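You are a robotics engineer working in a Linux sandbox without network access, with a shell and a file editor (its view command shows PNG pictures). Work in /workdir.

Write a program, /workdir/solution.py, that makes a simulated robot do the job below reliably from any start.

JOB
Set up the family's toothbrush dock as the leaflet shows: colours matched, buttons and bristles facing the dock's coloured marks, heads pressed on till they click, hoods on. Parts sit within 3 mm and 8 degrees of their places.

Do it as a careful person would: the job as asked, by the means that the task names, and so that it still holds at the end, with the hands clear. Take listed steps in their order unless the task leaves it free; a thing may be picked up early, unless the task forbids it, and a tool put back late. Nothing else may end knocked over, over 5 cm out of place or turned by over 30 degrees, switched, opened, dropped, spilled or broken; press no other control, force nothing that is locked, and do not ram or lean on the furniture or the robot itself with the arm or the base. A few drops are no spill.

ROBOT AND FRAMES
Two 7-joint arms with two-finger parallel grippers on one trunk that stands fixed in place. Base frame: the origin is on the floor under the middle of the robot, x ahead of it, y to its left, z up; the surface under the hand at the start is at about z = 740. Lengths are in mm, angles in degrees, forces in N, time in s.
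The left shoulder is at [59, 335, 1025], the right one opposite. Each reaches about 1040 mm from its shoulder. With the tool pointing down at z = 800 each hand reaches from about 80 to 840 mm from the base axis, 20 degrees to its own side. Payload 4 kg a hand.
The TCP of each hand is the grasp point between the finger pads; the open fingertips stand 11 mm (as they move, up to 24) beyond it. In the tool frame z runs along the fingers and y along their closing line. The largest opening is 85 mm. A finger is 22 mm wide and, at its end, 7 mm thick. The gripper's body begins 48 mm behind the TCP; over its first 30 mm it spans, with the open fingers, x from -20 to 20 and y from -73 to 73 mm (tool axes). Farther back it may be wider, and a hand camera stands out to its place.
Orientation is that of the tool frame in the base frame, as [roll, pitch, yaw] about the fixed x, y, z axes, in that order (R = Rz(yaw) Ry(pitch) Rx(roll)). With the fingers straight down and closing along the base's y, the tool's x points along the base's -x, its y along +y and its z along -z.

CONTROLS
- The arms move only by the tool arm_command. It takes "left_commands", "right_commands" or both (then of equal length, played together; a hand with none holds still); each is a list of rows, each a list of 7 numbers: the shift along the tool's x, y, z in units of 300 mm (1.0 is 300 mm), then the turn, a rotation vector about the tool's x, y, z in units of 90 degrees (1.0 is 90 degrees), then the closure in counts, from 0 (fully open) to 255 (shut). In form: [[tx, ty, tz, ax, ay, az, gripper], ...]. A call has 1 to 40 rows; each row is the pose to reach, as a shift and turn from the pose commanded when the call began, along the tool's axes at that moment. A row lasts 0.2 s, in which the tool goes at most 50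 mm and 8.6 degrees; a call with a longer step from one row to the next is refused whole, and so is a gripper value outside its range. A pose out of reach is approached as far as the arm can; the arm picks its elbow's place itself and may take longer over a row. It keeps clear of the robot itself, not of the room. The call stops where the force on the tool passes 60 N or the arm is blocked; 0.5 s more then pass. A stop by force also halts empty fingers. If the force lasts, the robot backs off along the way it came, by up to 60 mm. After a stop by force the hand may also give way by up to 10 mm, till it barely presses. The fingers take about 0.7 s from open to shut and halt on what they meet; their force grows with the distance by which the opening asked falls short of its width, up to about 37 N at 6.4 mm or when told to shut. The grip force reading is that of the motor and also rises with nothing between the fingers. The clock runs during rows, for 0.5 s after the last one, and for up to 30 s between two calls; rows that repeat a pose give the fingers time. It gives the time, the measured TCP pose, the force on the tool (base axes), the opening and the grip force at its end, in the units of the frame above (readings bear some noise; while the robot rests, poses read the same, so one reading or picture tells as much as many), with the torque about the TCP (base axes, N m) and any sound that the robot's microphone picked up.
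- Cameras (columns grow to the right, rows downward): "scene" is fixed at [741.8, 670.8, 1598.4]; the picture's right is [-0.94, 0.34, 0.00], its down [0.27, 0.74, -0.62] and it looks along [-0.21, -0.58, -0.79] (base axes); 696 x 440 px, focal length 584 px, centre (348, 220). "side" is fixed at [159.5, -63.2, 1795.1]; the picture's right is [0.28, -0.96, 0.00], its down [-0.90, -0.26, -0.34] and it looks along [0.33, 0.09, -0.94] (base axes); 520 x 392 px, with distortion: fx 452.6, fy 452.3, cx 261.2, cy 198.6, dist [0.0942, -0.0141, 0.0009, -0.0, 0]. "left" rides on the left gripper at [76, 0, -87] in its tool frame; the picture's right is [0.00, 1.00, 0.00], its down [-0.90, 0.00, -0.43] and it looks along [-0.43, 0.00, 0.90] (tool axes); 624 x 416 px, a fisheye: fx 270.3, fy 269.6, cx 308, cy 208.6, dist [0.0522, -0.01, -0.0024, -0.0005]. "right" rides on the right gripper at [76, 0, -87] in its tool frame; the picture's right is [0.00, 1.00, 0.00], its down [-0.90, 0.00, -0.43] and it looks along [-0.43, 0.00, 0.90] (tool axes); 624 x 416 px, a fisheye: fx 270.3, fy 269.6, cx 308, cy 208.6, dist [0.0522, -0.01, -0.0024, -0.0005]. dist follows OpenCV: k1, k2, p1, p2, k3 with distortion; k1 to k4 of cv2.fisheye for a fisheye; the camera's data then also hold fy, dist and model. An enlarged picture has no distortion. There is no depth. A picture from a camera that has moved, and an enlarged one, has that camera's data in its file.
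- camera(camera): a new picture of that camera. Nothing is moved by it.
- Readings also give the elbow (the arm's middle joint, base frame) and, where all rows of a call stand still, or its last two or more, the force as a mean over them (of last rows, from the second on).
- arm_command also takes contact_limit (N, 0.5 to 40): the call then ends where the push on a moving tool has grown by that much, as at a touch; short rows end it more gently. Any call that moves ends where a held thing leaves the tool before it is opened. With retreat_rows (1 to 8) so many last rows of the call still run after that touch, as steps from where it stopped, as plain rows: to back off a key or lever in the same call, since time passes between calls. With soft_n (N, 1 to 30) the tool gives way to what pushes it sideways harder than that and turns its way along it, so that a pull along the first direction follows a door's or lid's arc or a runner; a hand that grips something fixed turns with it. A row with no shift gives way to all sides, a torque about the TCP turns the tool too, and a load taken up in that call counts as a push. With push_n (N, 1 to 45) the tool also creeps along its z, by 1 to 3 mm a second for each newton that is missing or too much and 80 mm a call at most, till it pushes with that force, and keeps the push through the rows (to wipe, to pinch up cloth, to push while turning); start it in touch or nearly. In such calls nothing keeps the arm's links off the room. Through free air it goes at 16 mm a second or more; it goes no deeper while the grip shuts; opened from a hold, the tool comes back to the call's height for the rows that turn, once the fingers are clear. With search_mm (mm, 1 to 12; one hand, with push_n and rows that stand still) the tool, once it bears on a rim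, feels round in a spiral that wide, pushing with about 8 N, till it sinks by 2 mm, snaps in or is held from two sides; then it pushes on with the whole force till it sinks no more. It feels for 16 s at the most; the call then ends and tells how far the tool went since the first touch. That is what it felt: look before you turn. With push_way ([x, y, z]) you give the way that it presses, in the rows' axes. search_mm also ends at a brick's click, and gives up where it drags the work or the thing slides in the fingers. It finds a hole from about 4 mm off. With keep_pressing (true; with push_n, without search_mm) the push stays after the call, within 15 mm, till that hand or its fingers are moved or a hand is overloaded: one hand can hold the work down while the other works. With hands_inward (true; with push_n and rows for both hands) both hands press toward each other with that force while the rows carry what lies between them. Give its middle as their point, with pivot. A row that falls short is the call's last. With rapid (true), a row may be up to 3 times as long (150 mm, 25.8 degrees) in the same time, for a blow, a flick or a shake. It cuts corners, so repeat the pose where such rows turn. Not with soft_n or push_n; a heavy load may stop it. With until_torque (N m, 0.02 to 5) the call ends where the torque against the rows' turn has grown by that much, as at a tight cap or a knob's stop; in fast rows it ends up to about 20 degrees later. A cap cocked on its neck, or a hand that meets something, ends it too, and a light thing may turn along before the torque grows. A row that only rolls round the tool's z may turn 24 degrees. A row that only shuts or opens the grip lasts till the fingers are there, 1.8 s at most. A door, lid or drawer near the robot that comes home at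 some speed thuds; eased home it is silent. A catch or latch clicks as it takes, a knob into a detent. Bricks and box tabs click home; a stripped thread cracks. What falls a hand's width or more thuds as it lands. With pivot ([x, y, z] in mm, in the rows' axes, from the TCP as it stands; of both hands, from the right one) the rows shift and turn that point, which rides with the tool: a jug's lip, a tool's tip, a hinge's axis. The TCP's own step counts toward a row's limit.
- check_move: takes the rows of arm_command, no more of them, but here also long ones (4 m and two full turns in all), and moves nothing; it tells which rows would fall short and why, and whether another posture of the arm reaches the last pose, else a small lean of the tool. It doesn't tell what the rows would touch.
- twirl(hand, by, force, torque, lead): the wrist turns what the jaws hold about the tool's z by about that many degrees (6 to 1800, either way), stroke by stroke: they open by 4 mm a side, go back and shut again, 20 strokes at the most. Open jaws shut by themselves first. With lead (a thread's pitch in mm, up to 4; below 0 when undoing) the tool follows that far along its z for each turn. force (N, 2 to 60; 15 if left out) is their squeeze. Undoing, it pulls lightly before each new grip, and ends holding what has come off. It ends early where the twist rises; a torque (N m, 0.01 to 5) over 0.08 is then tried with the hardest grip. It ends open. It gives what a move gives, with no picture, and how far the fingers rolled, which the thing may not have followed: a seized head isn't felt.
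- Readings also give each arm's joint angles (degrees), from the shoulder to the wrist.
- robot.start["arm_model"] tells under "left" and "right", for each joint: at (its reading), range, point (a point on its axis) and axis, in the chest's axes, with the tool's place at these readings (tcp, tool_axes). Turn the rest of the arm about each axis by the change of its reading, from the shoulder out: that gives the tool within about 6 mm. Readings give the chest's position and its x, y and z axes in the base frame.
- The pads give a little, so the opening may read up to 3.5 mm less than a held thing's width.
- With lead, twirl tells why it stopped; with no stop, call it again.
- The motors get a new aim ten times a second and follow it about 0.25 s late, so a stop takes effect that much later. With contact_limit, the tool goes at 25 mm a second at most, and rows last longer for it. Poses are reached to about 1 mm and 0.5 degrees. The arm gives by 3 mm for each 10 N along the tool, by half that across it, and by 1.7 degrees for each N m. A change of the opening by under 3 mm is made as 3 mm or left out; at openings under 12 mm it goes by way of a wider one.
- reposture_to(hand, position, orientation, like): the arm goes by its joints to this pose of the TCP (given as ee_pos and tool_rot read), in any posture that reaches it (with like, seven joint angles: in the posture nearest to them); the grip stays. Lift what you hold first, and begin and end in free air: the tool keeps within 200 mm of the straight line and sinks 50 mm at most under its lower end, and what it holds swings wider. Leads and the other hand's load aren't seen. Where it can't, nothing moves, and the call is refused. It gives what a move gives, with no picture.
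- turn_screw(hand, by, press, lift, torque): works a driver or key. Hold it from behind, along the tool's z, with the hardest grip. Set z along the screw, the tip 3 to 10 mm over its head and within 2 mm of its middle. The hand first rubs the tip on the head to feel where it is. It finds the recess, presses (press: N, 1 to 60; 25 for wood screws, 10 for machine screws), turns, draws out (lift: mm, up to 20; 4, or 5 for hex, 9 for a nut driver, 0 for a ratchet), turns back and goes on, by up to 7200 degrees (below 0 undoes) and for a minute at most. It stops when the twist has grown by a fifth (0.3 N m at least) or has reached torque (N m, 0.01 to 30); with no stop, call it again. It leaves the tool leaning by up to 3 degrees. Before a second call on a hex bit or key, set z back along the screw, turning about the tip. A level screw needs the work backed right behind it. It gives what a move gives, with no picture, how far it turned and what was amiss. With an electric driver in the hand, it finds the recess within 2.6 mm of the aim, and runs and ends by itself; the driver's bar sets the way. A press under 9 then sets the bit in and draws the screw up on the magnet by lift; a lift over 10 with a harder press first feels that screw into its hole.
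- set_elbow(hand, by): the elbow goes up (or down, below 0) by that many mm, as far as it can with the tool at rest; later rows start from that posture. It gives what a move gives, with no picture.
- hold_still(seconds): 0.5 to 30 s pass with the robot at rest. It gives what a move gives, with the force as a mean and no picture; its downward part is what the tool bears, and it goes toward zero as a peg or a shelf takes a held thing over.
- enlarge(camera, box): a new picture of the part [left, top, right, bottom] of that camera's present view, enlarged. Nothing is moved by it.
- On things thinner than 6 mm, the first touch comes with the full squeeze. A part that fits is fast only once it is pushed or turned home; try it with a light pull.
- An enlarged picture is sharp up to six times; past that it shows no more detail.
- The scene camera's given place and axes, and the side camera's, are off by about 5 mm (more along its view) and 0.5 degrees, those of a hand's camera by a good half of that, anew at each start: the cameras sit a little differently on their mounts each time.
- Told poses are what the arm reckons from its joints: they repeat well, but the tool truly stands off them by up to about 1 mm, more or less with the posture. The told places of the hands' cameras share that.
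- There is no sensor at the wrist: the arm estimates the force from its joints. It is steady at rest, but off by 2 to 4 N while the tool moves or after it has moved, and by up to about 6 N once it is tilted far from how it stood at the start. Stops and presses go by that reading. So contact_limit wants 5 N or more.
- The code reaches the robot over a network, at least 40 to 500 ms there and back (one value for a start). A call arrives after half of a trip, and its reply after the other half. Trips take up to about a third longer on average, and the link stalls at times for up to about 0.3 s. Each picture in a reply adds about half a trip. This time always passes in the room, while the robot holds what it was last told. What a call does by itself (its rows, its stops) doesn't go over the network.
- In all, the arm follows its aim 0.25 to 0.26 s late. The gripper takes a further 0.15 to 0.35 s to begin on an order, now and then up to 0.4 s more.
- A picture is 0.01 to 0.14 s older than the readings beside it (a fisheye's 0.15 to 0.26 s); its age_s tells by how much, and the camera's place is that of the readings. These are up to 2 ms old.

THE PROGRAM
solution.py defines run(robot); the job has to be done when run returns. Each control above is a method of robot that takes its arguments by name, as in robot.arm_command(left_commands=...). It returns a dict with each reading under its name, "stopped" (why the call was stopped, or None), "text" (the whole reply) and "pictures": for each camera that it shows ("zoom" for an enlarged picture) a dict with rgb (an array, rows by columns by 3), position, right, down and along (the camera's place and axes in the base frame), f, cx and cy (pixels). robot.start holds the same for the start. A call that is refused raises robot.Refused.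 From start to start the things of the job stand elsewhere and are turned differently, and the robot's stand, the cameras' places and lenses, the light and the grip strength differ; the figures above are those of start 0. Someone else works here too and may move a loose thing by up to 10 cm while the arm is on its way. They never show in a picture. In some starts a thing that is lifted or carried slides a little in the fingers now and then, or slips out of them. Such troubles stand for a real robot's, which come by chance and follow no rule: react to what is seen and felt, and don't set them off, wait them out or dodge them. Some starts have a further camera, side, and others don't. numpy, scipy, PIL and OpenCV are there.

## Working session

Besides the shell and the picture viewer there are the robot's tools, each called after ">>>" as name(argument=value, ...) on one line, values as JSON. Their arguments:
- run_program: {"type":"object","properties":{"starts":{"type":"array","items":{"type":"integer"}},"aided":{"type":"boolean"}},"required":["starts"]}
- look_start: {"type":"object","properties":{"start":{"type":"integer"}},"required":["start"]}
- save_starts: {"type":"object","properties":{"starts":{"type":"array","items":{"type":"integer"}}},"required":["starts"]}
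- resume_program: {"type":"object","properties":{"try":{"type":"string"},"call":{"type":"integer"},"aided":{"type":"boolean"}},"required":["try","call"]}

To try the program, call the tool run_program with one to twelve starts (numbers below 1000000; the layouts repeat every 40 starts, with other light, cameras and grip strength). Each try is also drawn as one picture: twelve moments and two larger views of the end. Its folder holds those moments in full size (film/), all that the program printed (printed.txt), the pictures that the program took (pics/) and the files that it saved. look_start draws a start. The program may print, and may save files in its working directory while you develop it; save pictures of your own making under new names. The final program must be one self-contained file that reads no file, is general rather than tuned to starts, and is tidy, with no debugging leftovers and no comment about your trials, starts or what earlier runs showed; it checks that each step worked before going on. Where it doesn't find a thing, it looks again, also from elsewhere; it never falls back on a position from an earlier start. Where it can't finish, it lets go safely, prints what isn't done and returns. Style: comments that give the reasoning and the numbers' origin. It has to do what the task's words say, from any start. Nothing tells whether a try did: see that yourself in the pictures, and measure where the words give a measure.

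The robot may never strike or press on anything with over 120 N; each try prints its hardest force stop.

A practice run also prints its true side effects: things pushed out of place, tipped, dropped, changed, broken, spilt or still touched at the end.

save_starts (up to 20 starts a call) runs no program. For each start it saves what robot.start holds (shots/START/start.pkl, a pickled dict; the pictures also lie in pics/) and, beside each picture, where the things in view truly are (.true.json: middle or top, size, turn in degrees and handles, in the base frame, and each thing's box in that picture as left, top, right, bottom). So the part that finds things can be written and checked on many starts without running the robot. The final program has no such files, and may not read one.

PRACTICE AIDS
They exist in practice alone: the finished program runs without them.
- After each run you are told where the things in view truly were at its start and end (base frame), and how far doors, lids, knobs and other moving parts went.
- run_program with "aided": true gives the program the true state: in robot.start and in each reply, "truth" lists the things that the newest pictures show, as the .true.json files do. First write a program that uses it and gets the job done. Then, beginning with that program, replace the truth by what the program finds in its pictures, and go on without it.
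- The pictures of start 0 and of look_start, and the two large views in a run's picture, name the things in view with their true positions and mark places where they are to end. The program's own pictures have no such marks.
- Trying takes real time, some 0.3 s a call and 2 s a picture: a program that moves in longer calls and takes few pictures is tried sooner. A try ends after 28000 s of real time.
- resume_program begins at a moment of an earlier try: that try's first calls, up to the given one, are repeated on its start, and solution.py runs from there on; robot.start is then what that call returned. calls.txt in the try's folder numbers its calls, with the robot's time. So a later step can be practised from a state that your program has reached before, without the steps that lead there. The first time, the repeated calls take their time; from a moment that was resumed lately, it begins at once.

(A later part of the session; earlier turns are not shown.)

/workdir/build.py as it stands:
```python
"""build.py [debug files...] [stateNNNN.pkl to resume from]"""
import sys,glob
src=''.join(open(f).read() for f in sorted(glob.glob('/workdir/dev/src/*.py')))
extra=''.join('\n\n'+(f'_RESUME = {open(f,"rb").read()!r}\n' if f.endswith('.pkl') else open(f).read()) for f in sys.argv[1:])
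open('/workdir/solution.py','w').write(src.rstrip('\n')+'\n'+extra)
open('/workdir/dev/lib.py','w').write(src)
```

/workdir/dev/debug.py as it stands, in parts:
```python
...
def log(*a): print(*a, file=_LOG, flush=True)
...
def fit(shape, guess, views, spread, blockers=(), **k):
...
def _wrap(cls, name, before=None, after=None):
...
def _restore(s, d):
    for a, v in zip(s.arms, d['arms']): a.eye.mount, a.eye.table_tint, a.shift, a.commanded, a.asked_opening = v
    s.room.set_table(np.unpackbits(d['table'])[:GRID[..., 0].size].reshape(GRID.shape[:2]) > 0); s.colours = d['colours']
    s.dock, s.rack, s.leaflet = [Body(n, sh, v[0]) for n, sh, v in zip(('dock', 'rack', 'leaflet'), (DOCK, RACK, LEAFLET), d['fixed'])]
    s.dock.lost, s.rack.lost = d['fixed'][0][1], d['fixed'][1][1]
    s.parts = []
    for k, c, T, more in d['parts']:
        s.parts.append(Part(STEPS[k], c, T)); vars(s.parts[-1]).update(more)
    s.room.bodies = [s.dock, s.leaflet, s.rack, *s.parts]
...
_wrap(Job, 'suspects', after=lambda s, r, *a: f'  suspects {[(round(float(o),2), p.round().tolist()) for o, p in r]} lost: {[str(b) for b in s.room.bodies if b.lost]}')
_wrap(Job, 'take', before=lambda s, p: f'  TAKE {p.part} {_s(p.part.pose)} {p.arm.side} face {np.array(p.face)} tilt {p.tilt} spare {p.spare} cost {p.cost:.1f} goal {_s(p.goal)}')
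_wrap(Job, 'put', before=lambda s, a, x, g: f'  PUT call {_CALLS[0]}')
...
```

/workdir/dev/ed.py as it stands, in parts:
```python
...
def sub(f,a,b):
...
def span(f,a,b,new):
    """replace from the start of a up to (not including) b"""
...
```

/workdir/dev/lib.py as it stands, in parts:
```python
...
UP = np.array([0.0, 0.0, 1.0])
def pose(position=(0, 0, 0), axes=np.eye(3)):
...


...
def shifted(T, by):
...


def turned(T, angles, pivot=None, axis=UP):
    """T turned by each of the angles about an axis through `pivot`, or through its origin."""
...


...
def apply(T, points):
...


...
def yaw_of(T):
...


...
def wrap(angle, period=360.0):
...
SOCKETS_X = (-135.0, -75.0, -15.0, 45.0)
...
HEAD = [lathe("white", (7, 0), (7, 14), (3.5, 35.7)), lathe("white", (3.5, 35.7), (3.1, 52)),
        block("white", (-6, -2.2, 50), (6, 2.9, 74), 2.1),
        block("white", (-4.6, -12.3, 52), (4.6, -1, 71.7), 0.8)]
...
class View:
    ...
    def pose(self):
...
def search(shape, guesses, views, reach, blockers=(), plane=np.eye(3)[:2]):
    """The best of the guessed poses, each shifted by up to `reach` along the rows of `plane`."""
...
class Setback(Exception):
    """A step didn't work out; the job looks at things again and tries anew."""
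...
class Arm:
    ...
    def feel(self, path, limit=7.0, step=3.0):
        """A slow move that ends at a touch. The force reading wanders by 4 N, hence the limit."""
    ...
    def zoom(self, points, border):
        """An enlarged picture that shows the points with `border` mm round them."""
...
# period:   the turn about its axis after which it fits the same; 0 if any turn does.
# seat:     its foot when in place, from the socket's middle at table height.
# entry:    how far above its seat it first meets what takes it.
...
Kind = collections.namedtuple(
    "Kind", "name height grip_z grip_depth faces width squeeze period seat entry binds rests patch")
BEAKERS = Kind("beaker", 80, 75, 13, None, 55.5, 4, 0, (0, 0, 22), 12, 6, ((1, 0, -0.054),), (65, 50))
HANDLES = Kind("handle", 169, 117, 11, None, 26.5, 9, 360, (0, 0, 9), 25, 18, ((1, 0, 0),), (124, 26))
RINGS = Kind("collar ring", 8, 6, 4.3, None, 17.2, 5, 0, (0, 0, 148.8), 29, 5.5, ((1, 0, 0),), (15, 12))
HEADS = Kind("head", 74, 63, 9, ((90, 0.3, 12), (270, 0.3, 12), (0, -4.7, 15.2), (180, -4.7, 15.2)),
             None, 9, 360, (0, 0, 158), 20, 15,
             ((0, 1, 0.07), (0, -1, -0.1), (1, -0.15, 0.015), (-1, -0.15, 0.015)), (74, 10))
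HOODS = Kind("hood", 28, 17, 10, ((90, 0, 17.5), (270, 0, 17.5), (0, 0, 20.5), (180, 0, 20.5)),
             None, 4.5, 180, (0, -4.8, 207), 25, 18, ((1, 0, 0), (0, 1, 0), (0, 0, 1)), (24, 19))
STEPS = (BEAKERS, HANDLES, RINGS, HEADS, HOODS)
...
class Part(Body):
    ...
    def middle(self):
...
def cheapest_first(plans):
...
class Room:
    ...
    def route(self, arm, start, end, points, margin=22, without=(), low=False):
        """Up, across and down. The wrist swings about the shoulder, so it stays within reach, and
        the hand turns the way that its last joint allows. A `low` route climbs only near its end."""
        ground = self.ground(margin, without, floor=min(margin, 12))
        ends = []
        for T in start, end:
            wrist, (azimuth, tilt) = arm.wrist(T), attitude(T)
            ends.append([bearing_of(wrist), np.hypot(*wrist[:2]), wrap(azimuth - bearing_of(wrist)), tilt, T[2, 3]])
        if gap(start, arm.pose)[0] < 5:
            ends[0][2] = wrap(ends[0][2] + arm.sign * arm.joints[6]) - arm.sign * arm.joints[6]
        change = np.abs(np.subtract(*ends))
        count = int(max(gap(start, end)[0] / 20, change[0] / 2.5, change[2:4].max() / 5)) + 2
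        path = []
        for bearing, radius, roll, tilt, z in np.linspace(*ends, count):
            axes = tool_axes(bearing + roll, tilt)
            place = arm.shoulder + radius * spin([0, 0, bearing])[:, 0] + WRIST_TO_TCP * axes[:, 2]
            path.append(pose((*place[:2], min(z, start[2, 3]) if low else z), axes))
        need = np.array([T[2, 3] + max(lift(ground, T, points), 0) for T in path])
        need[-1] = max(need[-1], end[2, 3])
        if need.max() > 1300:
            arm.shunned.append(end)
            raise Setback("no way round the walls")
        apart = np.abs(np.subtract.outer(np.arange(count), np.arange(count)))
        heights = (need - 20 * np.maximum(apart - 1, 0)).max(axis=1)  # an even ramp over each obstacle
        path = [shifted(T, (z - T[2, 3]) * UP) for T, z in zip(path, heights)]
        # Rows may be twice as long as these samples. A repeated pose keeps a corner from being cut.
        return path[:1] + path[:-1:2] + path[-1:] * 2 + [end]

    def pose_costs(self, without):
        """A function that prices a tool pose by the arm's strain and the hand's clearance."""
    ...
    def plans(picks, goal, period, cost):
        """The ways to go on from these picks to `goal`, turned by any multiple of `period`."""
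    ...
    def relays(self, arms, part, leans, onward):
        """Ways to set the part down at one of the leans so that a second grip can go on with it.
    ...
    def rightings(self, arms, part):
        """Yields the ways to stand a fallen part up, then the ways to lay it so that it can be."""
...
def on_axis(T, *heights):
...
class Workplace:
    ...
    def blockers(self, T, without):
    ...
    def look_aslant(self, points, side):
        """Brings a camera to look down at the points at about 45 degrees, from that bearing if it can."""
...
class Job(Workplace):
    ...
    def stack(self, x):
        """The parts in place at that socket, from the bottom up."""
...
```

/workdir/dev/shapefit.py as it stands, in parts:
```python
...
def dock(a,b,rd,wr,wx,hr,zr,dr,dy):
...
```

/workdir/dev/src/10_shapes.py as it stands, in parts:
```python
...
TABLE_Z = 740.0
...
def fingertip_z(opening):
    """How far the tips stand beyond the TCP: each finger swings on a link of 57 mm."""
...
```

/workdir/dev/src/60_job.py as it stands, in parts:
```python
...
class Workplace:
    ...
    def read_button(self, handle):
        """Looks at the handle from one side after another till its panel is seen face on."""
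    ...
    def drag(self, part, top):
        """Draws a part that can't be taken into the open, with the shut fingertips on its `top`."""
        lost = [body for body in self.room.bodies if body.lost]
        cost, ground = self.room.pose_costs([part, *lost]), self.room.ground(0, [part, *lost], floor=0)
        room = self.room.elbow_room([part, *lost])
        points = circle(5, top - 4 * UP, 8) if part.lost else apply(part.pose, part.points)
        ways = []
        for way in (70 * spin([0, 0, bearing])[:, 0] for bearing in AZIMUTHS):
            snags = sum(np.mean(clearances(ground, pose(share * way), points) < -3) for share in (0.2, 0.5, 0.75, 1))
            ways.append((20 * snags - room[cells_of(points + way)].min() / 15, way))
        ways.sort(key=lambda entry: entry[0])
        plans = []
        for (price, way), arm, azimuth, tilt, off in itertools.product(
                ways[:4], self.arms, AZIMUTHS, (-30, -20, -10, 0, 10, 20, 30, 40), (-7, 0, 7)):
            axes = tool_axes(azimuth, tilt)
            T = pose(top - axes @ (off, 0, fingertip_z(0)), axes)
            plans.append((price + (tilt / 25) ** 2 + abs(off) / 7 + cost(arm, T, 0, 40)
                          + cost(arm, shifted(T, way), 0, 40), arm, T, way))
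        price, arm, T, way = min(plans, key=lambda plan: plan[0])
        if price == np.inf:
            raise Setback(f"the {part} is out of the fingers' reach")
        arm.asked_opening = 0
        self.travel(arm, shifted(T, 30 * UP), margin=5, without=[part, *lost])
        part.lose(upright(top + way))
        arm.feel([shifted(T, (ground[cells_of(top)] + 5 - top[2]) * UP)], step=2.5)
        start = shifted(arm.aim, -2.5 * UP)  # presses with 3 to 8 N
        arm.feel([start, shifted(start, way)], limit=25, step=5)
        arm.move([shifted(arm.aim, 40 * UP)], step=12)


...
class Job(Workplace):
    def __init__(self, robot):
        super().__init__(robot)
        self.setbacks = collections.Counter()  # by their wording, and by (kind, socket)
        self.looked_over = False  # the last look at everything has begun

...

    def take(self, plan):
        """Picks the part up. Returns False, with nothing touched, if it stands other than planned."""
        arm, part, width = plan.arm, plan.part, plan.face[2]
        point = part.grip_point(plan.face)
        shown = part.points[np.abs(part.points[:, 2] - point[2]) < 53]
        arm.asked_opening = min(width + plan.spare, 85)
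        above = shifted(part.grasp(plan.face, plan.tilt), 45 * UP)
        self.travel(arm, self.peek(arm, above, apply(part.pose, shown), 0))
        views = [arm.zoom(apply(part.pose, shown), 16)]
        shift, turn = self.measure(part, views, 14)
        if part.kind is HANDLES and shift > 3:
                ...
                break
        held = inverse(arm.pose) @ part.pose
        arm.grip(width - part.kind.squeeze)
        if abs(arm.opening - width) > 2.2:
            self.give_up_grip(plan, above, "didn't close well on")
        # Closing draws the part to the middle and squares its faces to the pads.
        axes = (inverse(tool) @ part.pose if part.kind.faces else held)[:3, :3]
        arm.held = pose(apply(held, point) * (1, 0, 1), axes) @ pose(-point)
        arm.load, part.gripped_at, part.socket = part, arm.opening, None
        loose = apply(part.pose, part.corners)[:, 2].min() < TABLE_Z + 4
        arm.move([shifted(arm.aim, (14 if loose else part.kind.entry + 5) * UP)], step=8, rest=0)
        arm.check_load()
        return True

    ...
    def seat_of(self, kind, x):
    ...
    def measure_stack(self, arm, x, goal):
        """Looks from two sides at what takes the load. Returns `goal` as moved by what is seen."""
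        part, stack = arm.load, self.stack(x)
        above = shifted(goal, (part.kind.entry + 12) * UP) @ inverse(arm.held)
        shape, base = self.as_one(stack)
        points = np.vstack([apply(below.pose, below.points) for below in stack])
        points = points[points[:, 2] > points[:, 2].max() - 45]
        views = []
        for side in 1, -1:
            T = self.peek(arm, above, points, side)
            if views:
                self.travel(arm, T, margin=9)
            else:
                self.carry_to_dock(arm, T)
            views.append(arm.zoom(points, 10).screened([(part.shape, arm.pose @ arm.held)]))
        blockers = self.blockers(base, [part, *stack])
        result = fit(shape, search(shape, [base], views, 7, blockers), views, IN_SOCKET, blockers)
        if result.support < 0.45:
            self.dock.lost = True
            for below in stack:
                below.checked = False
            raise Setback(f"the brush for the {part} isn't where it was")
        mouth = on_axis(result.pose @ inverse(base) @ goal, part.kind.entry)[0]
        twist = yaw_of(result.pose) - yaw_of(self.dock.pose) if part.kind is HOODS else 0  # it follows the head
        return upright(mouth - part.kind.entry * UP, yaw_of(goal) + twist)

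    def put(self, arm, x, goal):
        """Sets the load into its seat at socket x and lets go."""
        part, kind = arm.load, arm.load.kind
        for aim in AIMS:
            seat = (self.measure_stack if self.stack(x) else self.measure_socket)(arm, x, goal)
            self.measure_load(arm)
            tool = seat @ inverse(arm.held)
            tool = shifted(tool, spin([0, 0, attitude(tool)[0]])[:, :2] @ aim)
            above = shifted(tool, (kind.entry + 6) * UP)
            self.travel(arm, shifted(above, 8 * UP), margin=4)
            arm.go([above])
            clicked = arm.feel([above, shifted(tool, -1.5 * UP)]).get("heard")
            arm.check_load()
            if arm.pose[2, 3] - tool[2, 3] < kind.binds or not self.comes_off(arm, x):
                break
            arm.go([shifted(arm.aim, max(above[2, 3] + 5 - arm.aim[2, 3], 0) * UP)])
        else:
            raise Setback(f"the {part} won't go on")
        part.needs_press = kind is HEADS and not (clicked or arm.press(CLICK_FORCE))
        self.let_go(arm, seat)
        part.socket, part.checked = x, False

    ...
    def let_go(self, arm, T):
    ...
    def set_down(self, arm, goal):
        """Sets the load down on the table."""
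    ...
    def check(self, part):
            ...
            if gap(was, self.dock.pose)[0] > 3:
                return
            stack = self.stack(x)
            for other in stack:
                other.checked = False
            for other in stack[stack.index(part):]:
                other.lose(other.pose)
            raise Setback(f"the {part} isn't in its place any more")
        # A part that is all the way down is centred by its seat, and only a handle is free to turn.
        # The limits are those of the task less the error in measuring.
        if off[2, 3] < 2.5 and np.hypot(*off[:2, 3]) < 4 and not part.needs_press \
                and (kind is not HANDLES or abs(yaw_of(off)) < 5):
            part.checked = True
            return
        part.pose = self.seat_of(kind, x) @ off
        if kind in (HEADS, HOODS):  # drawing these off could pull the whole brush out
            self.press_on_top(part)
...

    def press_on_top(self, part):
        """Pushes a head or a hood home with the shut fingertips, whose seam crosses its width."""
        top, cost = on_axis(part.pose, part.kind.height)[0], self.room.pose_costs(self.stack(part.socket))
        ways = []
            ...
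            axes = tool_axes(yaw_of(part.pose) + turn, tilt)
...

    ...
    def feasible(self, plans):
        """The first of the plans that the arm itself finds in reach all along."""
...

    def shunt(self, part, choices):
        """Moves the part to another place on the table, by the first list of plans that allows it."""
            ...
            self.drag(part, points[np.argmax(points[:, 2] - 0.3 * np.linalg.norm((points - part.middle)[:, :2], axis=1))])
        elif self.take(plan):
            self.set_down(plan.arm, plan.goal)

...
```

```bash
cd /workdir && cut -c1-200 runs/018_start4/log.txt | head -20; sed -n 755,779p runs/017_start4/log.txt | cut -c1-150
```

```text
        truth dock [607 118 757] y-89 t0; rinsing beaker [608   1 802] y-15 t0; teal handle [605 253 833] y-84 t0; teal ring [605 253 893] y-107 t0; bristle hood [550 147 750] y168 t90; pink handle [6
      #2 l look_from (262.1 710.1 1224.1 az14 t16) e[-177.6  472.   214.8] w85.1 F[-1.  -1.1 -0.1] J[-99  11 -38  66  -2  92  48]
!! SETBACK the left hand didn't get where it was sent call 2
!! SETBACK no way round the walls call 2
!! SETBACK no way round the walls call 2
!! SETBACK no way round the walls call 2
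!! SETBACK no place to look from call 2
Traceback (most recent call last):
  File "solution.py", line 2163, in run
    if _HOOK: _HOOK(job)
              ~~~~~^^^^^
  File "solution.py", line 2178, in _HOOK
    v = job.look_aslant(pts, side).zoom(pts, 8); _all(f'{x} {side}')
        ~~~~~~~~~~~~~~~^^^^^^^^^^^
  File "solution.py", line 1448, in look_aslant
    return self.look_from(self.arms, points, cameras)
           ~~~~~~~~~~~~~~^^^^^^^^^^^^^^^^^^^^^^^^^^^^
  File "solution.py", line 1302, in look_from
    raise Setback("no place to look from")
<run_path>.Setback: no place to look from
      #744 l take (515.0 -146.9 861.6 az-13 t20) e[0.8 0.1 0.1] w12.1 F[-1.6  0.7 -0.7] J[ 45  47 -12  75  30  47 -58]
  PUT call 744
        truth head [ 518 -147  818] y-104 t0
      #747 l carry_to_dock (583.8 212.2 1011.7 az1 t20) e[-0.4 -0.7  0.4] w12.1 F[-1.3  0.2  0.5] J[  6  21 -14  92  14  50 -26]
        truth head [587 213 968] y-90 t0
      #749 l measure_stack (584.0 172.8 1011.0 az1 t20) e[-0.7 -0.1 -0.2] w12.1 F[-1.1  0.7 -0.7] J[ 11  22 -14  89  16  52 -32]
        truth head [588 173 968] y-90 t0
    fit172 measure_stack (605.8 193.7 749.9 y-89.3 l0.0)>(605.9 193.8 749.3 y-89.1 l0.1) s=0.81 e=115
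   seat (606.5 193.6 898.2 y-89.3 l0.0)
    fit173 measure_load (589.9 172.8 930.5 y-89.4 l0.3)>(590.1 172.8 930.6 y-89.6 l0.2) s=0.81 e=33
    fit174 measure_load (589.9 172.8 930.5 y-89.4 l0.3)>(589.9 172.9 929.4 y-90.3 l0.2) s=0.75 e=28
      #752 l put (599.8 193.9 1012.7 az1 t20) e[-0.6  0.4  0.1] w12.1 F[-0.6  0.1 -0.1] J[  8  23 -13  88  16  52 -28]
      #753 l put (600.3 192.7 1004.5 az1 t20) e[-0.1 -0.8 -0.1] w12.1 F[-1.4  1.   0.9] J[  9  24 -13  88  16  51 -29]
        truth pink handle [607 193 837] y-89 t1; pink ring [608 193 896] y146 t1
      #754 l put (601.2 192.9 990.2 az1 t20) e[ 0.8 -0.6 13.1] w12.1 F[-1.9  0.5 -1.8] J[  9  24 -12  90  16  48 -30] STOP the force on the tool chang
      #755 l press (600.9 193.0 987.0 az1 t20) e[-0.3  0.1  2.8] w12.1 F[-0.3 -0.3  3.1] J[  9  25 -13  90  16  48 -29]
      #756 l press (601.7 192.6 984.7 az1 t20) e[ 0.2 -0.2  6.5] w12.1 F[-1.2  0.6  7.6] J[  9  25 -12  91  16  47 -30]
        truth pink ring [609 192 893] y145 t1
      #757 l press (601.8 192.3 983.7 az1 t21) e[ 0.8 -0.8 11.5] w12.1 F[-2.6  0.  13.7] J[  9  25 -12  91  17  46 -30]
      #758 l press (602.6 192.3 982.8 az1 t21) e[ 2.2 -1.4 16.6] w12.1 F[-1.7 -0.1 21.2] J[  9  25 -12  92  17  45 -30]
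      #759 l press (600.8 192.6 978.0 az1 t21) e[ 1.8 -1.7 17.8] w12.1 F[-2.4 -0.3 21.2] J[  9  25 -12  92  17  44 -30] HEARD snap
      #760 l press (599.7 193.0 978.4 az1 t21) e[-1.1  0.4  0.4] w12.1 F[-1.   1.  -0.7] J[  9  25 -12  92  16  45 -30]
        truth head [603 193 935] y-89 t1
      #761 l grip (600.0 192.9 978.8 az1 t21) e w22.0 F[-0.8  0.7  0.4] J[  9  25 -12  92  16  45 -30]
      #762 l let_go (600.5 192.7 1003.7 az1 t21) e[ 0.2 -0.1  0.3] w22.0 F[-1.5  0.7 -1.8] J[  8  23 -13  89  15  49 -28]
```

```bash
cd /workdir && python3 - <<'E'
import sys; sys.path.insert(0,'dev')
from ed import *
sub(D,"for a, v in zip(s.arms, d['arms']): a.eye.mount, a.eye.table_tint, a.shift, a.commanded, a.asked_opening = v",
"for a, v in zip(s.arms, d['arms']): a.eye.mount, a.eye.table_tint, a.shift, _, a.asked_opening = v")
E
cat > dev/h1.py <<'E'
def _all(tag):
    tr = _LAST[0].get('truth') or []
    tr = tr['things'] if isinstance(tr, dict) else tr
    log('TRUTH', tag, len(tr), '; '.join(f"{t['name'].replace('toothbrush ', '').replace('collar ', '')} {int(t['centre'][1])} y{t.get('yaw')}" for t in tr if 'centre' in t and t['centre'][2] > 820))
def _HOOK(job):
    for x in SOCKETS_X[:3]:
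        head = [p for p in job.stack(x) if p.kind is HEADS][0]
        pts = on_axis(head.pose, 40, 74)
        for side in (180, 130):
            arm = job.look_aslant(pts, side); v = arm.zoom(pts, 8); _all(f'{x} {side}')
            bl = job.blockers(head.pose, [head])
            g = search(HEAD, turned(head.pose, np.arange(-20, 21, 4)), [v], 4, bl)
            r = fit(HEAD, g, [v], (2, 2, 1, 1, 1, 8), bl)
    for _ in range(4):
        for _ in range(3): job.robot.hold_still(seconds=30)
        arm.zoom(pts, 8); _all('wait')
E
python3 build.py dev/debug.py dev/h1.py runs/017_start4/state1047.pkl; cat dev/ed.py
```

```text
S='/workdir/dev/src/10_shapes.py';V='/workdir/dev/src/20_vision.py';U='/workdir/dev/src/30_survey.py';A='/workdir/dev/src/40_arm.py';P='/workdir/dev/src/50_plan.py';J='/workdir/dev/src/60_job.py';D='/workdir/dev/debug.py';H='/workdir/dev/src/00_head.py'
def sub(f,a,b):
    s=open(f).read(); assert s.count(a)==1,(f,a,s.count(a)); open(f,'w').write(s.replace(a,b))
def span(f,a,b,new):
    """replace from the start of a up to (not including) b"""
    s=open(f).read(); assert s.count(a)==1,(f,a,s.count(a)); i=s.index(a); j=s.index(b,i+len(a)) if b else len(s); open(f,'w').write(s[:i]+new+s[j:])
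```

>>> resume_program(try="017_start4", call=1049, aided=true)

```text
start 4: the program ran to its end; ended at 2362 s after 36 calls; force stops 0; side effects: none; picture: runs/019_start4/film.png
truly, at the start (base frame, mm): toothbrush dock middle [607.0, 118.0, 757.0], turned -89.0 degrees; rinsing beaker middle [742.0, 115.0, 780.0], turned 44.0 degrees; teal toothbrush handle middle [682.0, 335.0, 825.0], turned -91.0 degrees; teal collar ring middle [388.0, -77.0, 744.0], turned -152.0 degrees; bristle hood middle [522.0, 77.0, 754.0], turned 18.0 degrees; pink toothbrush handle middle [635.0, 443.0, 825.0], turned -147.0 degrees; pink collar ring middle [405.0, 210.0, 744.0], turned -67.0 degrees; bristle hood middle [693.0, -58.0, 754.0], turned 172.0 degrees; yellow toothbrush handle middle [473.0, 267.0, 825.0], turned -43.0 degrees; yellow collar ring middle [475.0, -22.0, 744.0], turned 15.0 degrees; bristle hood middle [655.0, -161.0, 754.0], turned -19.0 degrees; red toothbrush handle middle [570.0, 350.0, 825.0], turned -112.0 degrees; red collar ring middle [530.0, 141.0, 744.0], turned 39.0 degrees; bristle hood middle [601.0, -171.0, 754.0], turned 34.0 degrees; toothbrush head middle [518.0, -148.0, 793.0], turned -104.0 degrees; toothbrush head middle [506.0, -196.0, 793.0], turned -104.0 degrees
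truly, at the end (base frame, mm): toothbrush dock middle [607.0, 118.0, 757.0], turned -89.0 degrees; rinsing beaker middle [608.0, 1.0, 802.0], turned -15.0 degrees; teal toothbrush handle middle [605.0, 253.0, 833.0], turned -84.0 degrees; teal collar ring middle [605.0, 253.0, 893.0], turned -107.0 degrees; bristle hood middle [550.0, 147.0, 750.0], turned 168.0 degrees; pink toothbrush handle middle [606.0, 193.0, 833.0], turned -85.0 degrees; pink collar ring middle [606.0, 193.0, 893.0], turned 141.0 degrees; bristle hood middle [702.0, 250.0, 749.0], turned -73.0 degrees; yellow toothbrush handle middle [607.0, 133.0, 833.0], turned -87.0 degrees; yellow collar ring middle [607.0, 133.0, 893.0], turned -117.0 degrees; bristle hood middle [621.0, 223.0, 788.0], turned -89.0 degrees; red toothbrush handle middle [607.0, 73.0, 833.0], turned -89.0 degrees; red collar ring middle [607.0, 73.0, 893.0], turned -10.0 degrees; bristle hood middle [603.0, 74.0, 961.0], turned 89.0 degrees; toothbrush head middle [603.0, 193.0, 935.0], turned -88.0 degrees; toothbrush head middle [602.0, 253.0, 935.0], turned -90.0 degrees
```

```bash
cd /workdir && grep -E "TRUTH|fit|!!|Err" runs/019_start4/log.txt | cut -c1-230
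```

```text
TRUTH -135.0 180 16 teal handle 253 y-84.0; teal ring 253 y-107.0; pink handle 193 y-85.0; pink ring 193 y141.0; yellow handle 133 y-87.0; red handle 73 y-89.0; bristle hood 74 y89.0; head 193 y-88.0; head 253 y-90.0; head 133 y-7
    fit1 _HOOK (604.3 253.0 898.6 y-89.3 l0.0)>(603.9 252.9 899.3 y-89.4 l0.5) s=0.95 e=101
TRUTH -135.0 130 16 teal handle 253 y-84.0; teal ring 253 y-107.0; pink handle 193 y-85.0; pink ring 193 y141.0; yellow handle 133 y-87.0; red handle 73 y-89.0; bristle hood 74 y89.0; head 193 y-88.0; head 253 y-90.0; head 133 y-7
    fit2 _HOOK (604.7 253.8 898.6 y-89.3 l0.0)>(604.5 253.6 898.5 y-89.6 l0.2) s=0.92 e=85
TRUTH -75.0 180 16 teal handle 253 y-84.0; teal ring 253 y-107.0; pink handle 193 y-85.0; pink ring 193 y141.0; yellow handle 133 y-87.0; red handle 73 y-89.0; bristle hood 74 y89.0; head 193 y-88.0; head 253 y-90.0; head 133 y-77
    fit3 _HOOK (604.9 193.6 898.2 y-89.3 l0.0)>(604.5 193.2 899.2 y-87.4 l0.5) s=0.95 e=81
TRUTH -75.0 130 16 teal handle 253 y-84.0; teal ring 253 y-107.0; pink handle 193 y-85.0; pink ring 193 y141.0; yellow handle 133 y-87.0; yellow ring 133 y-117.0; red handle 73 y-89.0; bristle hood 74 y89.0; head 193 y-88.0; head 
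    fit4 _HOOK (605.7 193.6 898.2 y-89.3 l0.0)>(605.5 193.3 898.2 y-87.6 l0.5) s=0.94 e=86
TRUTH -15.0 180 16 teal handle 253 y-84.0; teal ring 253 y-107.0; pink handle 193 y-85.0; pink ring 193 y141.0; yellow handle 133 y-87.0; yellow ring 133 y-117.0; red handle 73 y-89.0; bristle hood 74 y89.0; head 193 y-88.0; head 
    fit5 _HOOK (606.6 133.3 897.4 y-73.3 l0.0)>(605.7 133.1 898.7 y-76.2 l0.1) s=0.91 e=77
TRUTH -15.0 130 16 teal handle 253 y-84.0; teal ring 253 y-107.0; pink handle 193 y-85.0; pink ring 193 y141.0; yellow handle 133 y-87.0; yellow ring 133 y-117.0; red handle 73 y-89.0; red ring 73 y-10.0; bristle hood 74 y89.0; he
    fit6 _HOOK (606.6 132.9 897.4 y-77.3 l0.0)>(605.8 133.5 898.3 y-77.0 l0.2) s=0.94 e=89
TRUTH wait 16 teal handle 253 y-84.0; teal ring 253 y-107.0; pink handle 193 y-85.0; pink ring 193 y141.0; yellow handle 133 y-87.0; yellow ring 133 y-117.0; red handle 73 y-89.0; red ring 73 y-10.0; bristle hood 74 y89.0; head 19
TRUTH wait 16 teal handle 253 y-84.0; teal ring 253 y-107.0; pink handle 193 y-85.0; pink ring 193 y141.0; yellow handle 133 y-87.0; yellow ring 133 y-117.0; red handle 73 y-89.0; red ring 73 y-10.0; bristle hood 74 y89.0; head 19
TRUTH wait 16 teal handle 253 y-84.0; teal ring 253 y-107.0; pink handle 193 y-85.0; pink ring 193 y141.0; yellow handle 133 y-87.0; yellow ring 133 y-117.0; red handle 73 y-89.0; red ring 73 y-10.0; bristle hood 74 y89.0; head 19
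TRUTH wait 16 teal handle 253 y-84.0; teal ring 253 y-107.0; pink handle 193 y-85.0; pink ring 193 y141.0; yellow handle 133 y-87.0; yellow ring 133 y-117.0; red handle 73 y-89.0; red ring 73 y-10.0; bristle hood 74 y89.0; head 19
```

```bash
cd /workdir && python3 - <<'E'
import sys; sys.path.insert(0,'dev')
from ed import *
sub(J,'''    def take(self, plan):
        """Picks the part up. Returns False, with nothing touched, if it stands other than planned."""
''','''    def seize(self, plan):
        """Grips the part. Returns False, with nothing touched, if it stands other than planned."""
''')
sub(J,'''        arm.load, part.gripped_at, part.socket = part, arm.opening, None
        loose = apply(part.pose, part.corners)[:, 2].min() < TABLE_Z + 4
''','''        arm.load, part.gripped_at = part, arm.opening
        return True

    def take(self, plan):
        """Picks the part up, out of whatever holds it. Returns whether it did."""
        if not self.seize(plan):
            return False
        arm, part = plan.arm, plan.part
        loose = apply(part.pose, part.corners)[:, 2].min() < TABLE_Z + 4
''')
sub(J,'''        twist = yaw_of(result.pose) - yaw_of(self.dock.pose) if part.kind is HOODS else 0  # it follows the head
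''','''        twist = wrap(yaw_of(result.pose) - yaw_of(self.dock.pose)) if part.kind is HOODS else 0
        if abs(twist) > 5.5:
            stack[-1].checked = False
            raise Setback("a head has turned")
''')
sub(J,'''            clicked = arm.feel([above, shifted(tool, -1.5 * UP)]).get("heard")
''','''            # A head starts to grip its shaft 10 mm short of its seat; from there on it is pressed.
            clicked = arm.feel([above, shifted(tool, (11 if kind is HEADS else -1.5) * UP)]).get("heard")
''')
span(J,'''        # A part that is all the way down is centred by its seat''','''    def press_on_top''','''        # The limits are those of the task less the error in measuring. A part that is all the way
        # down is centred by its seat.
        part.pose = self.seat_of(kind, x) @ off
        twist = wrap(yaw_of(off), kind.period) if kind.period else 0
        if off[2, 3] > 2.5 or np.hypot(*off[:2, 3]) > 4 or part.needs_press:
            if kind in (HEADS, HOODS):  # drawing these off could pull the whole brush out
                self.press_on_top(part)
            elif self.stack(x)[-1] is part:
                part.socket = None
            raise Setback(f"the {part} didn't sit right")
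        if abs(twist) > kind.twist + self.turns[part]:
            self.turns[part] += 1
            self.turn_in_place(part, -twist)
        else:
            part.checked = True

    def turn_in_place(self, part, angle):
        """Grips a part that sits in its seat and turns it about the brush's axis."""
        stack = self.stack(part.socket)
        pivot, cost = on_axis(stack[0].pose, 160)[0], self.room.pose_costs(stack)
        plan = self.feasible(self.room.plans(self.room.picks(self.arms, part, cost),
                                             turned(part.pose, [angle], pivot)[0], 360, cost))
        if not plan:
            raise Setback(f"the {part} is out of the fingers' reach")
        if self.seize(plan):
            plan.arm.feel(turned(plan.arm.aim, (angle / 2, angle), pivot))
            self.let_go(plan.arm, plan.goal)

''')
sub(J,'''        self.looked_over = False''','''        self.turns = collections.Counter()  # by part; each one loosens the limit by a degree
        self.looked_over = False''')
span(J,'''    def shunt(self, part, choices):''','''        try:
            if self.take(plan):''','''    def shunt(self, parts, onward):
        """Moves one of the parts to where it stands free, or at least a step nearer to that."""
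        for part in parts:
            choices = [self.room.relays(self.arms, part, [0], onward)] if part.standing \\
                else self.room.rightings(self.arms, part)
            plan = next(filter(None, map(self.feasible, choices)), None)
            if plan:
                if self.take(plan):
                    self.set_down(plan.arm, plan.goal)
                return
        part = min(parts, key=lambda part: self.setbacks[part])
        self.setbacks[part] += 1
        points = apply(part.pose, part.points)
        self.drag(part, points[np.argmax(points[:, 2] - 0.3 * np.linalg.norm((points - part.middle)[:, :2], axis=1))])

    def fill(self, kind, x):
        """One go at getting a part of this kind into its place at socket x."""
        colour = self.colours[x] if kind in (HANDLES, RINGS) else None
        parts = [part for part in self.parts if part.kind is kind and part.colour == colour and part.socket is None]
        if parts[0].standing and not parts[0].yaw_known:
            self.read_button(parts[0])
        goal, stack = self.seat_of(kind, x), self.stack(x)
        picks = cheapest_first(pick for part in parts if part.standing for pick in self.room.picks(self.arms, part))
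        onward = functools.partial(self.room.plans, goal=goal, period=kind.period,
                                   cost=self.room.pose_costs(stack + (parts if len(parts) == 1 else [])))
        plan = self.feasible([plan for plan in onward(picks) if plan.cost < 9])
        if not plan:
            return self.shunt(parts, onward)
''')
sub(J,"(-30, -20, -10, 0, 10, 20, 30, 40), (-7, 0, 7)","range(-30, 61, 10), (-7, 0, 7)")
sub(J,'''            T = pose(top - axes @ (off, 0, fingertip_z(0)), axes)
            plans.append''','''            # Tilted, the tips touch with their lower corner, 11 mm from their middle.
            T = pose(top + (off * (tilt == 0)) * axes[:, 0] - axes @ (-11 * np.sign(tilt), 0, fingertip_z(0)), axes)
            plans.append''') if False else None
sub(P,'''# seat:     its foot when''','''# twist:    how far it may be seen turned from its seat. Later steps turn a handle by up to 4 degrees.
# seat:     its foot when''')
sub(P,'"name height grip_z grip_depth faces width squeeze period seat entry binds rests patch"','"name height grip_z grip_depth faces width squeeze period twist seat entry binds rests patch"')
sub(P,"55.5, 4, 0, (0, 0, 22)","55.5, 4, 0, 0, (0, 0, 22)")
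sub(P,"26.5, 9, 360, (0, 0, 9)","26.5, 9, 360, 3, (0, 0, 9)")
sub(P,"17.2, 5, 0, (0, 0, 148.8)","17.2, 5, 0, 0, (0, 0, 148.8)")
sub(P,"None, 9, 360, (0, 0, 158)","None, 9, 360, 4, (0, 0, 158)")
sub(P,"None, 4.5, 180, (0, -4.8, 207)","None, 4.5, 180, 5, (0, -4.8, 207)")
sub(P,'''        need[-1] = max(need[-1], end[2, 3])
''','''        leaving = np.logical_and.accumulate(need > 1300)[:-1].sum()  # a start too near a wall has to be left
        need[:leaving] = start[2, 3]
        need[-1] = max(need[-1], end[2, 3])
''')
sub(D,"_wrap(Job, 'take', before","_wrap(Job, 'turn_in_place', before=lambda s, p, a: f'  TURN {p} {p.socket} by {a:.1f} call {_CALLS[0]}')\n_wrap(Job, 'seize', before")
E
sed -i 's/FOUND|SETDOWN|DRAG/FOUND|SETDOWN|TURN|DRAG/' sm; grep -n "def see_on_seat" -A 26 dev/src/60_job.py | grep -n "seat" ; sed -n 1,128p dev/src/10_shapes.py
```

```text
1:620:    def see_on_seat(self, part):
2:621-        """Measures a part that has been let go. Returns its pose from its seat, or None if it isn't there."""
12:631-            seat = self.seat_of(kind, part.socket)
17:636-                seat = seen.pose @ inverse(base) @ seat
18:637-            blockers, play = self.blockers(seat, [part]), 0.3 if below else 2
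19:638-            guesses = (search(part.shape, [seat], [view], 2 * play, blockers),
20:639-                       search(part.shape, [shifted(seat, 10 * UP)], [view], 12, blockers, plane=UP[None]))
24:643-                return inverse(seat) @ result.pose
# ---------------------------------------------------------------------------------------------
# Shapes. A shape is a list of convex pieces. Its origin is the middle of its foot, z is up and
# its front (marks, button, bristles) faces -y. Sizes are measured from enlarged pictures.
# ---------------------------------------------------------------------------------------------


class Piece:
    """A convex solid or, with `facing`, a flat mark that shows from that side only."""

    def __init__(self, corners, paint, facing=None):
        self.corners, self.paint, self.facing = np.asarray(corners, float), paint, facing
        if facing is None:
            self.planes = np.unique(ConvexHull(self.corners).equations.round(5), axis=0)

    def surface(self, spacing):
        """Points all over it, at most `spacing` apart."""
        points = []
        for corners in self.corners[ConvexHull(self.corners).simplices]:
            n = int(np.linalg.norm(corners - np.roll(corners, 1, axis=0), axis=1).max() / spacing) + 1
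            mix = np.array([(i, j, n - i - j) for i in range(n + 1) for j in range(n + 1 - i)]) / n
            points.append(mix @ corners)
        return np.vstack(points)

    def skin(self):
        """Enough points to draw it by. A fisheye bends long edges, so their ends alone won't do."""
        return self.surface(25) if np.ptp(self.corners, axis=0).max() > 90 else self.corners

    def entry(self, eye, points, grow):
        """Share of the way from `eye` to each point at which that ray enters; inf if it misses."""
        room = grow - self.planes[:, 3] - self.planes[:, :3] @ eye
        rate = (points - eye) @ self.planes[:, :3].T
        share = room / np.where(np.abs(rate) < 1e-9, 1e-9, rate)
        enter = np.where(rate < 0, share, -np.inf).max(axis=1)
        leave = np.where(rate < 0, np.inf, share).min(axis=1)
        return np.where((enter < leave) & (leave > 0), enter, np.inf)


def circle(radius, centre=(0, 0, 0), corners=32):
    a = np.linspace(0, 2 * np.pi, corners, endpoint=False)
    return np.stack([radius * np.cos(a), radius * np.sin(a), 0 * a], axis=1) + centre


def lathe(paint, *profile):
    """A turned piece from (radius, height) pairs."""
    return Piece(np.vstack([circle(r, (0, 0, z)) for r, z in profile]), paint)


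def block(paint, low, high, rounding=0.0):
    low, high = np.add(low, rounding), np.subtract(high, rounding)
    ways = np.array([w for w in itertools.product((0, 1), repeat=3) if any(w)], float)
    corners = [np.where(np.array(side) > 0, high, low) + rounding * unit(ways) * side
               for side in itertools.product((-1, 1), repeat=3)]
    return Piece(np.unique(np.vstack(corners), axis=0), paint)


def disc(paint, radius, centre, facing=UP):
    rim = circle(radius) if facing[2] else circle(radius)[:, [0, 2, 1]]
    return Piece(rim + centre, paint, np.array(facing, float))


def moved(shape, T):
    return [Piece(apply(T, p.corners), p.paint, None if p.facing is None else T[:3, :3] @ p.facing)
            for p in shape]


def solids(shape):
    return [p for p in shape if p.facing is None]


TABLE_Z = 740.0
COLOURS = ("teal", "pink", "yellow", "red")
SOCKETS_X = (-135.0, -75.0, -15.0, 45.0)
WELL_X = 118.0
PEGS_X = (-75.0, -25.0, 25.0, 75.0)
FRONT = (0, -1, 0)

DOCK = ([block("white", (-165, -40, 0), (165, 40, 34), 3), disc(None, 26.2, (WELL_X, 0, 32))]
        + [disc(None, 14.2, (x, 0, 32)) for x in SOCKETS_X]
        + [disc(None, 5.5, (x, -28, 34)) for x in SOCKETS_X])
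RACK = [block("wood", (-100, -23, 0), (100, 23, 16), 1.5)]
# The leaflet is a board that leans back over its base plate; its origin is under the front edge.
LEAFLET = [Piece([(x, y, z) for x in (-216, 216)
                  for y, z in ((0, 0), (205, 0), (150, 268), (165, 262))], "white")]
BEAKER = [lathe("beaker", (22.5, 0), (24, 2), (28.15, 79.3), (27.65, 80)), disc(None, 25, (0, 0, 80))]
HEAD = [lathe("white", (7, 0), (7, 14), (3.5, 35.7)), lathe("white", (3.5, 35.7), (3.1, 52)),
        block("white", (-6, -2.2, 50), (6, 2.9, 74), 2.1),
        block("white", (-4.6, -12.3, 52), (4.6, -1, 71.7), 0.8)]
HOOD = [block("purple", (-8.75, -10.25, 0), (8.75, 10.25, 28), 2),
        Piece([(x, y, 0) for x in (-7.25, 7.25) for y in (-8.25, 8.25)], None, -UP)]
PANEL = [Piece([(x, -13.8, z) for x in (-4.5, 4.5) for z in (70, 110)], "white", np.array(FRONT)),
         disc("dark", 3.6, (0, -14, 100.6), FRONT)]


def handle_shape(colour):
    return [lathe(colour, (12, 0), (13.55, 2), (13.55, 100), (12.8, 124.5)),
            lathe("white", (12.8, 124.5), (11.8, 134.8), (8.8, 139.8)),
            lathe("white", (4.8, 139.8), (4.8, 147.8), (3.8, 148.8)),
            lathe("steel", (2, 148.8), (2, 166.7), (1, 168.8))]


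def ring_shape(colour):
    return [lathe(colour, (8.4, 0), (8.65, 0.3), (8.65, 7.5), (8.15, 8)), disc(None, 5.2, (0, 0, 7.3))]


def fingertip_z(opening):
    """How far the tips stand beyond the TCP: each finger swings on a link of 57 mm."""
    return 11 + np.sqrt(57.15 ** 2 - (opening / 2 - 5.3) ** 2) - 43.4


def finger_shape(opening):
    """Both fingers with their linkages, in the tool frame."""
    tip, inner = fingertip_z(opening), opening / 2
    pad = [(11, inner, tip), (11, inner + 7, tip), (11, inner, tip - 38), (11, inner + 7, tip - 38)]
    back = [(7.5, inner + 7, tip - 2), (7.5, inner + 13, tip - 14), (7.5, inner + 7, tip - 38),
            (7.5, inner + 14, tip - 38)]
    link = [(13.5, inner, tip - 38), (13.5, inner + 17, tip - 36), (20, 6, -58), (20, 52 + inner / 2, -52),
            (20, 6, -80), (20, 52 + inner / 2, -80)]
    return [Piece([(sx * x, side * y, z) for x, y, z in corners for sx in (-1, 1)], "black")
            for corners in (pad, back, link) for side in (-1, 1)]


# Palm, cable box, camera, camera bracket and wrist, in the tool frame.
HAND_BODY = [block("black", (-20, -30, -80), (20, 30, -48)), lathe("black", (39, -72), (46, -150)),
             block("black", (-54, -27, -112), (-28, 27, -62)), block("black", (40, -24, -128), (102, 24, -74)),
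             block("white", (30, -50, -178), (82, 50, -112)), lathe("white", (48, -150), (50, -350))]
```

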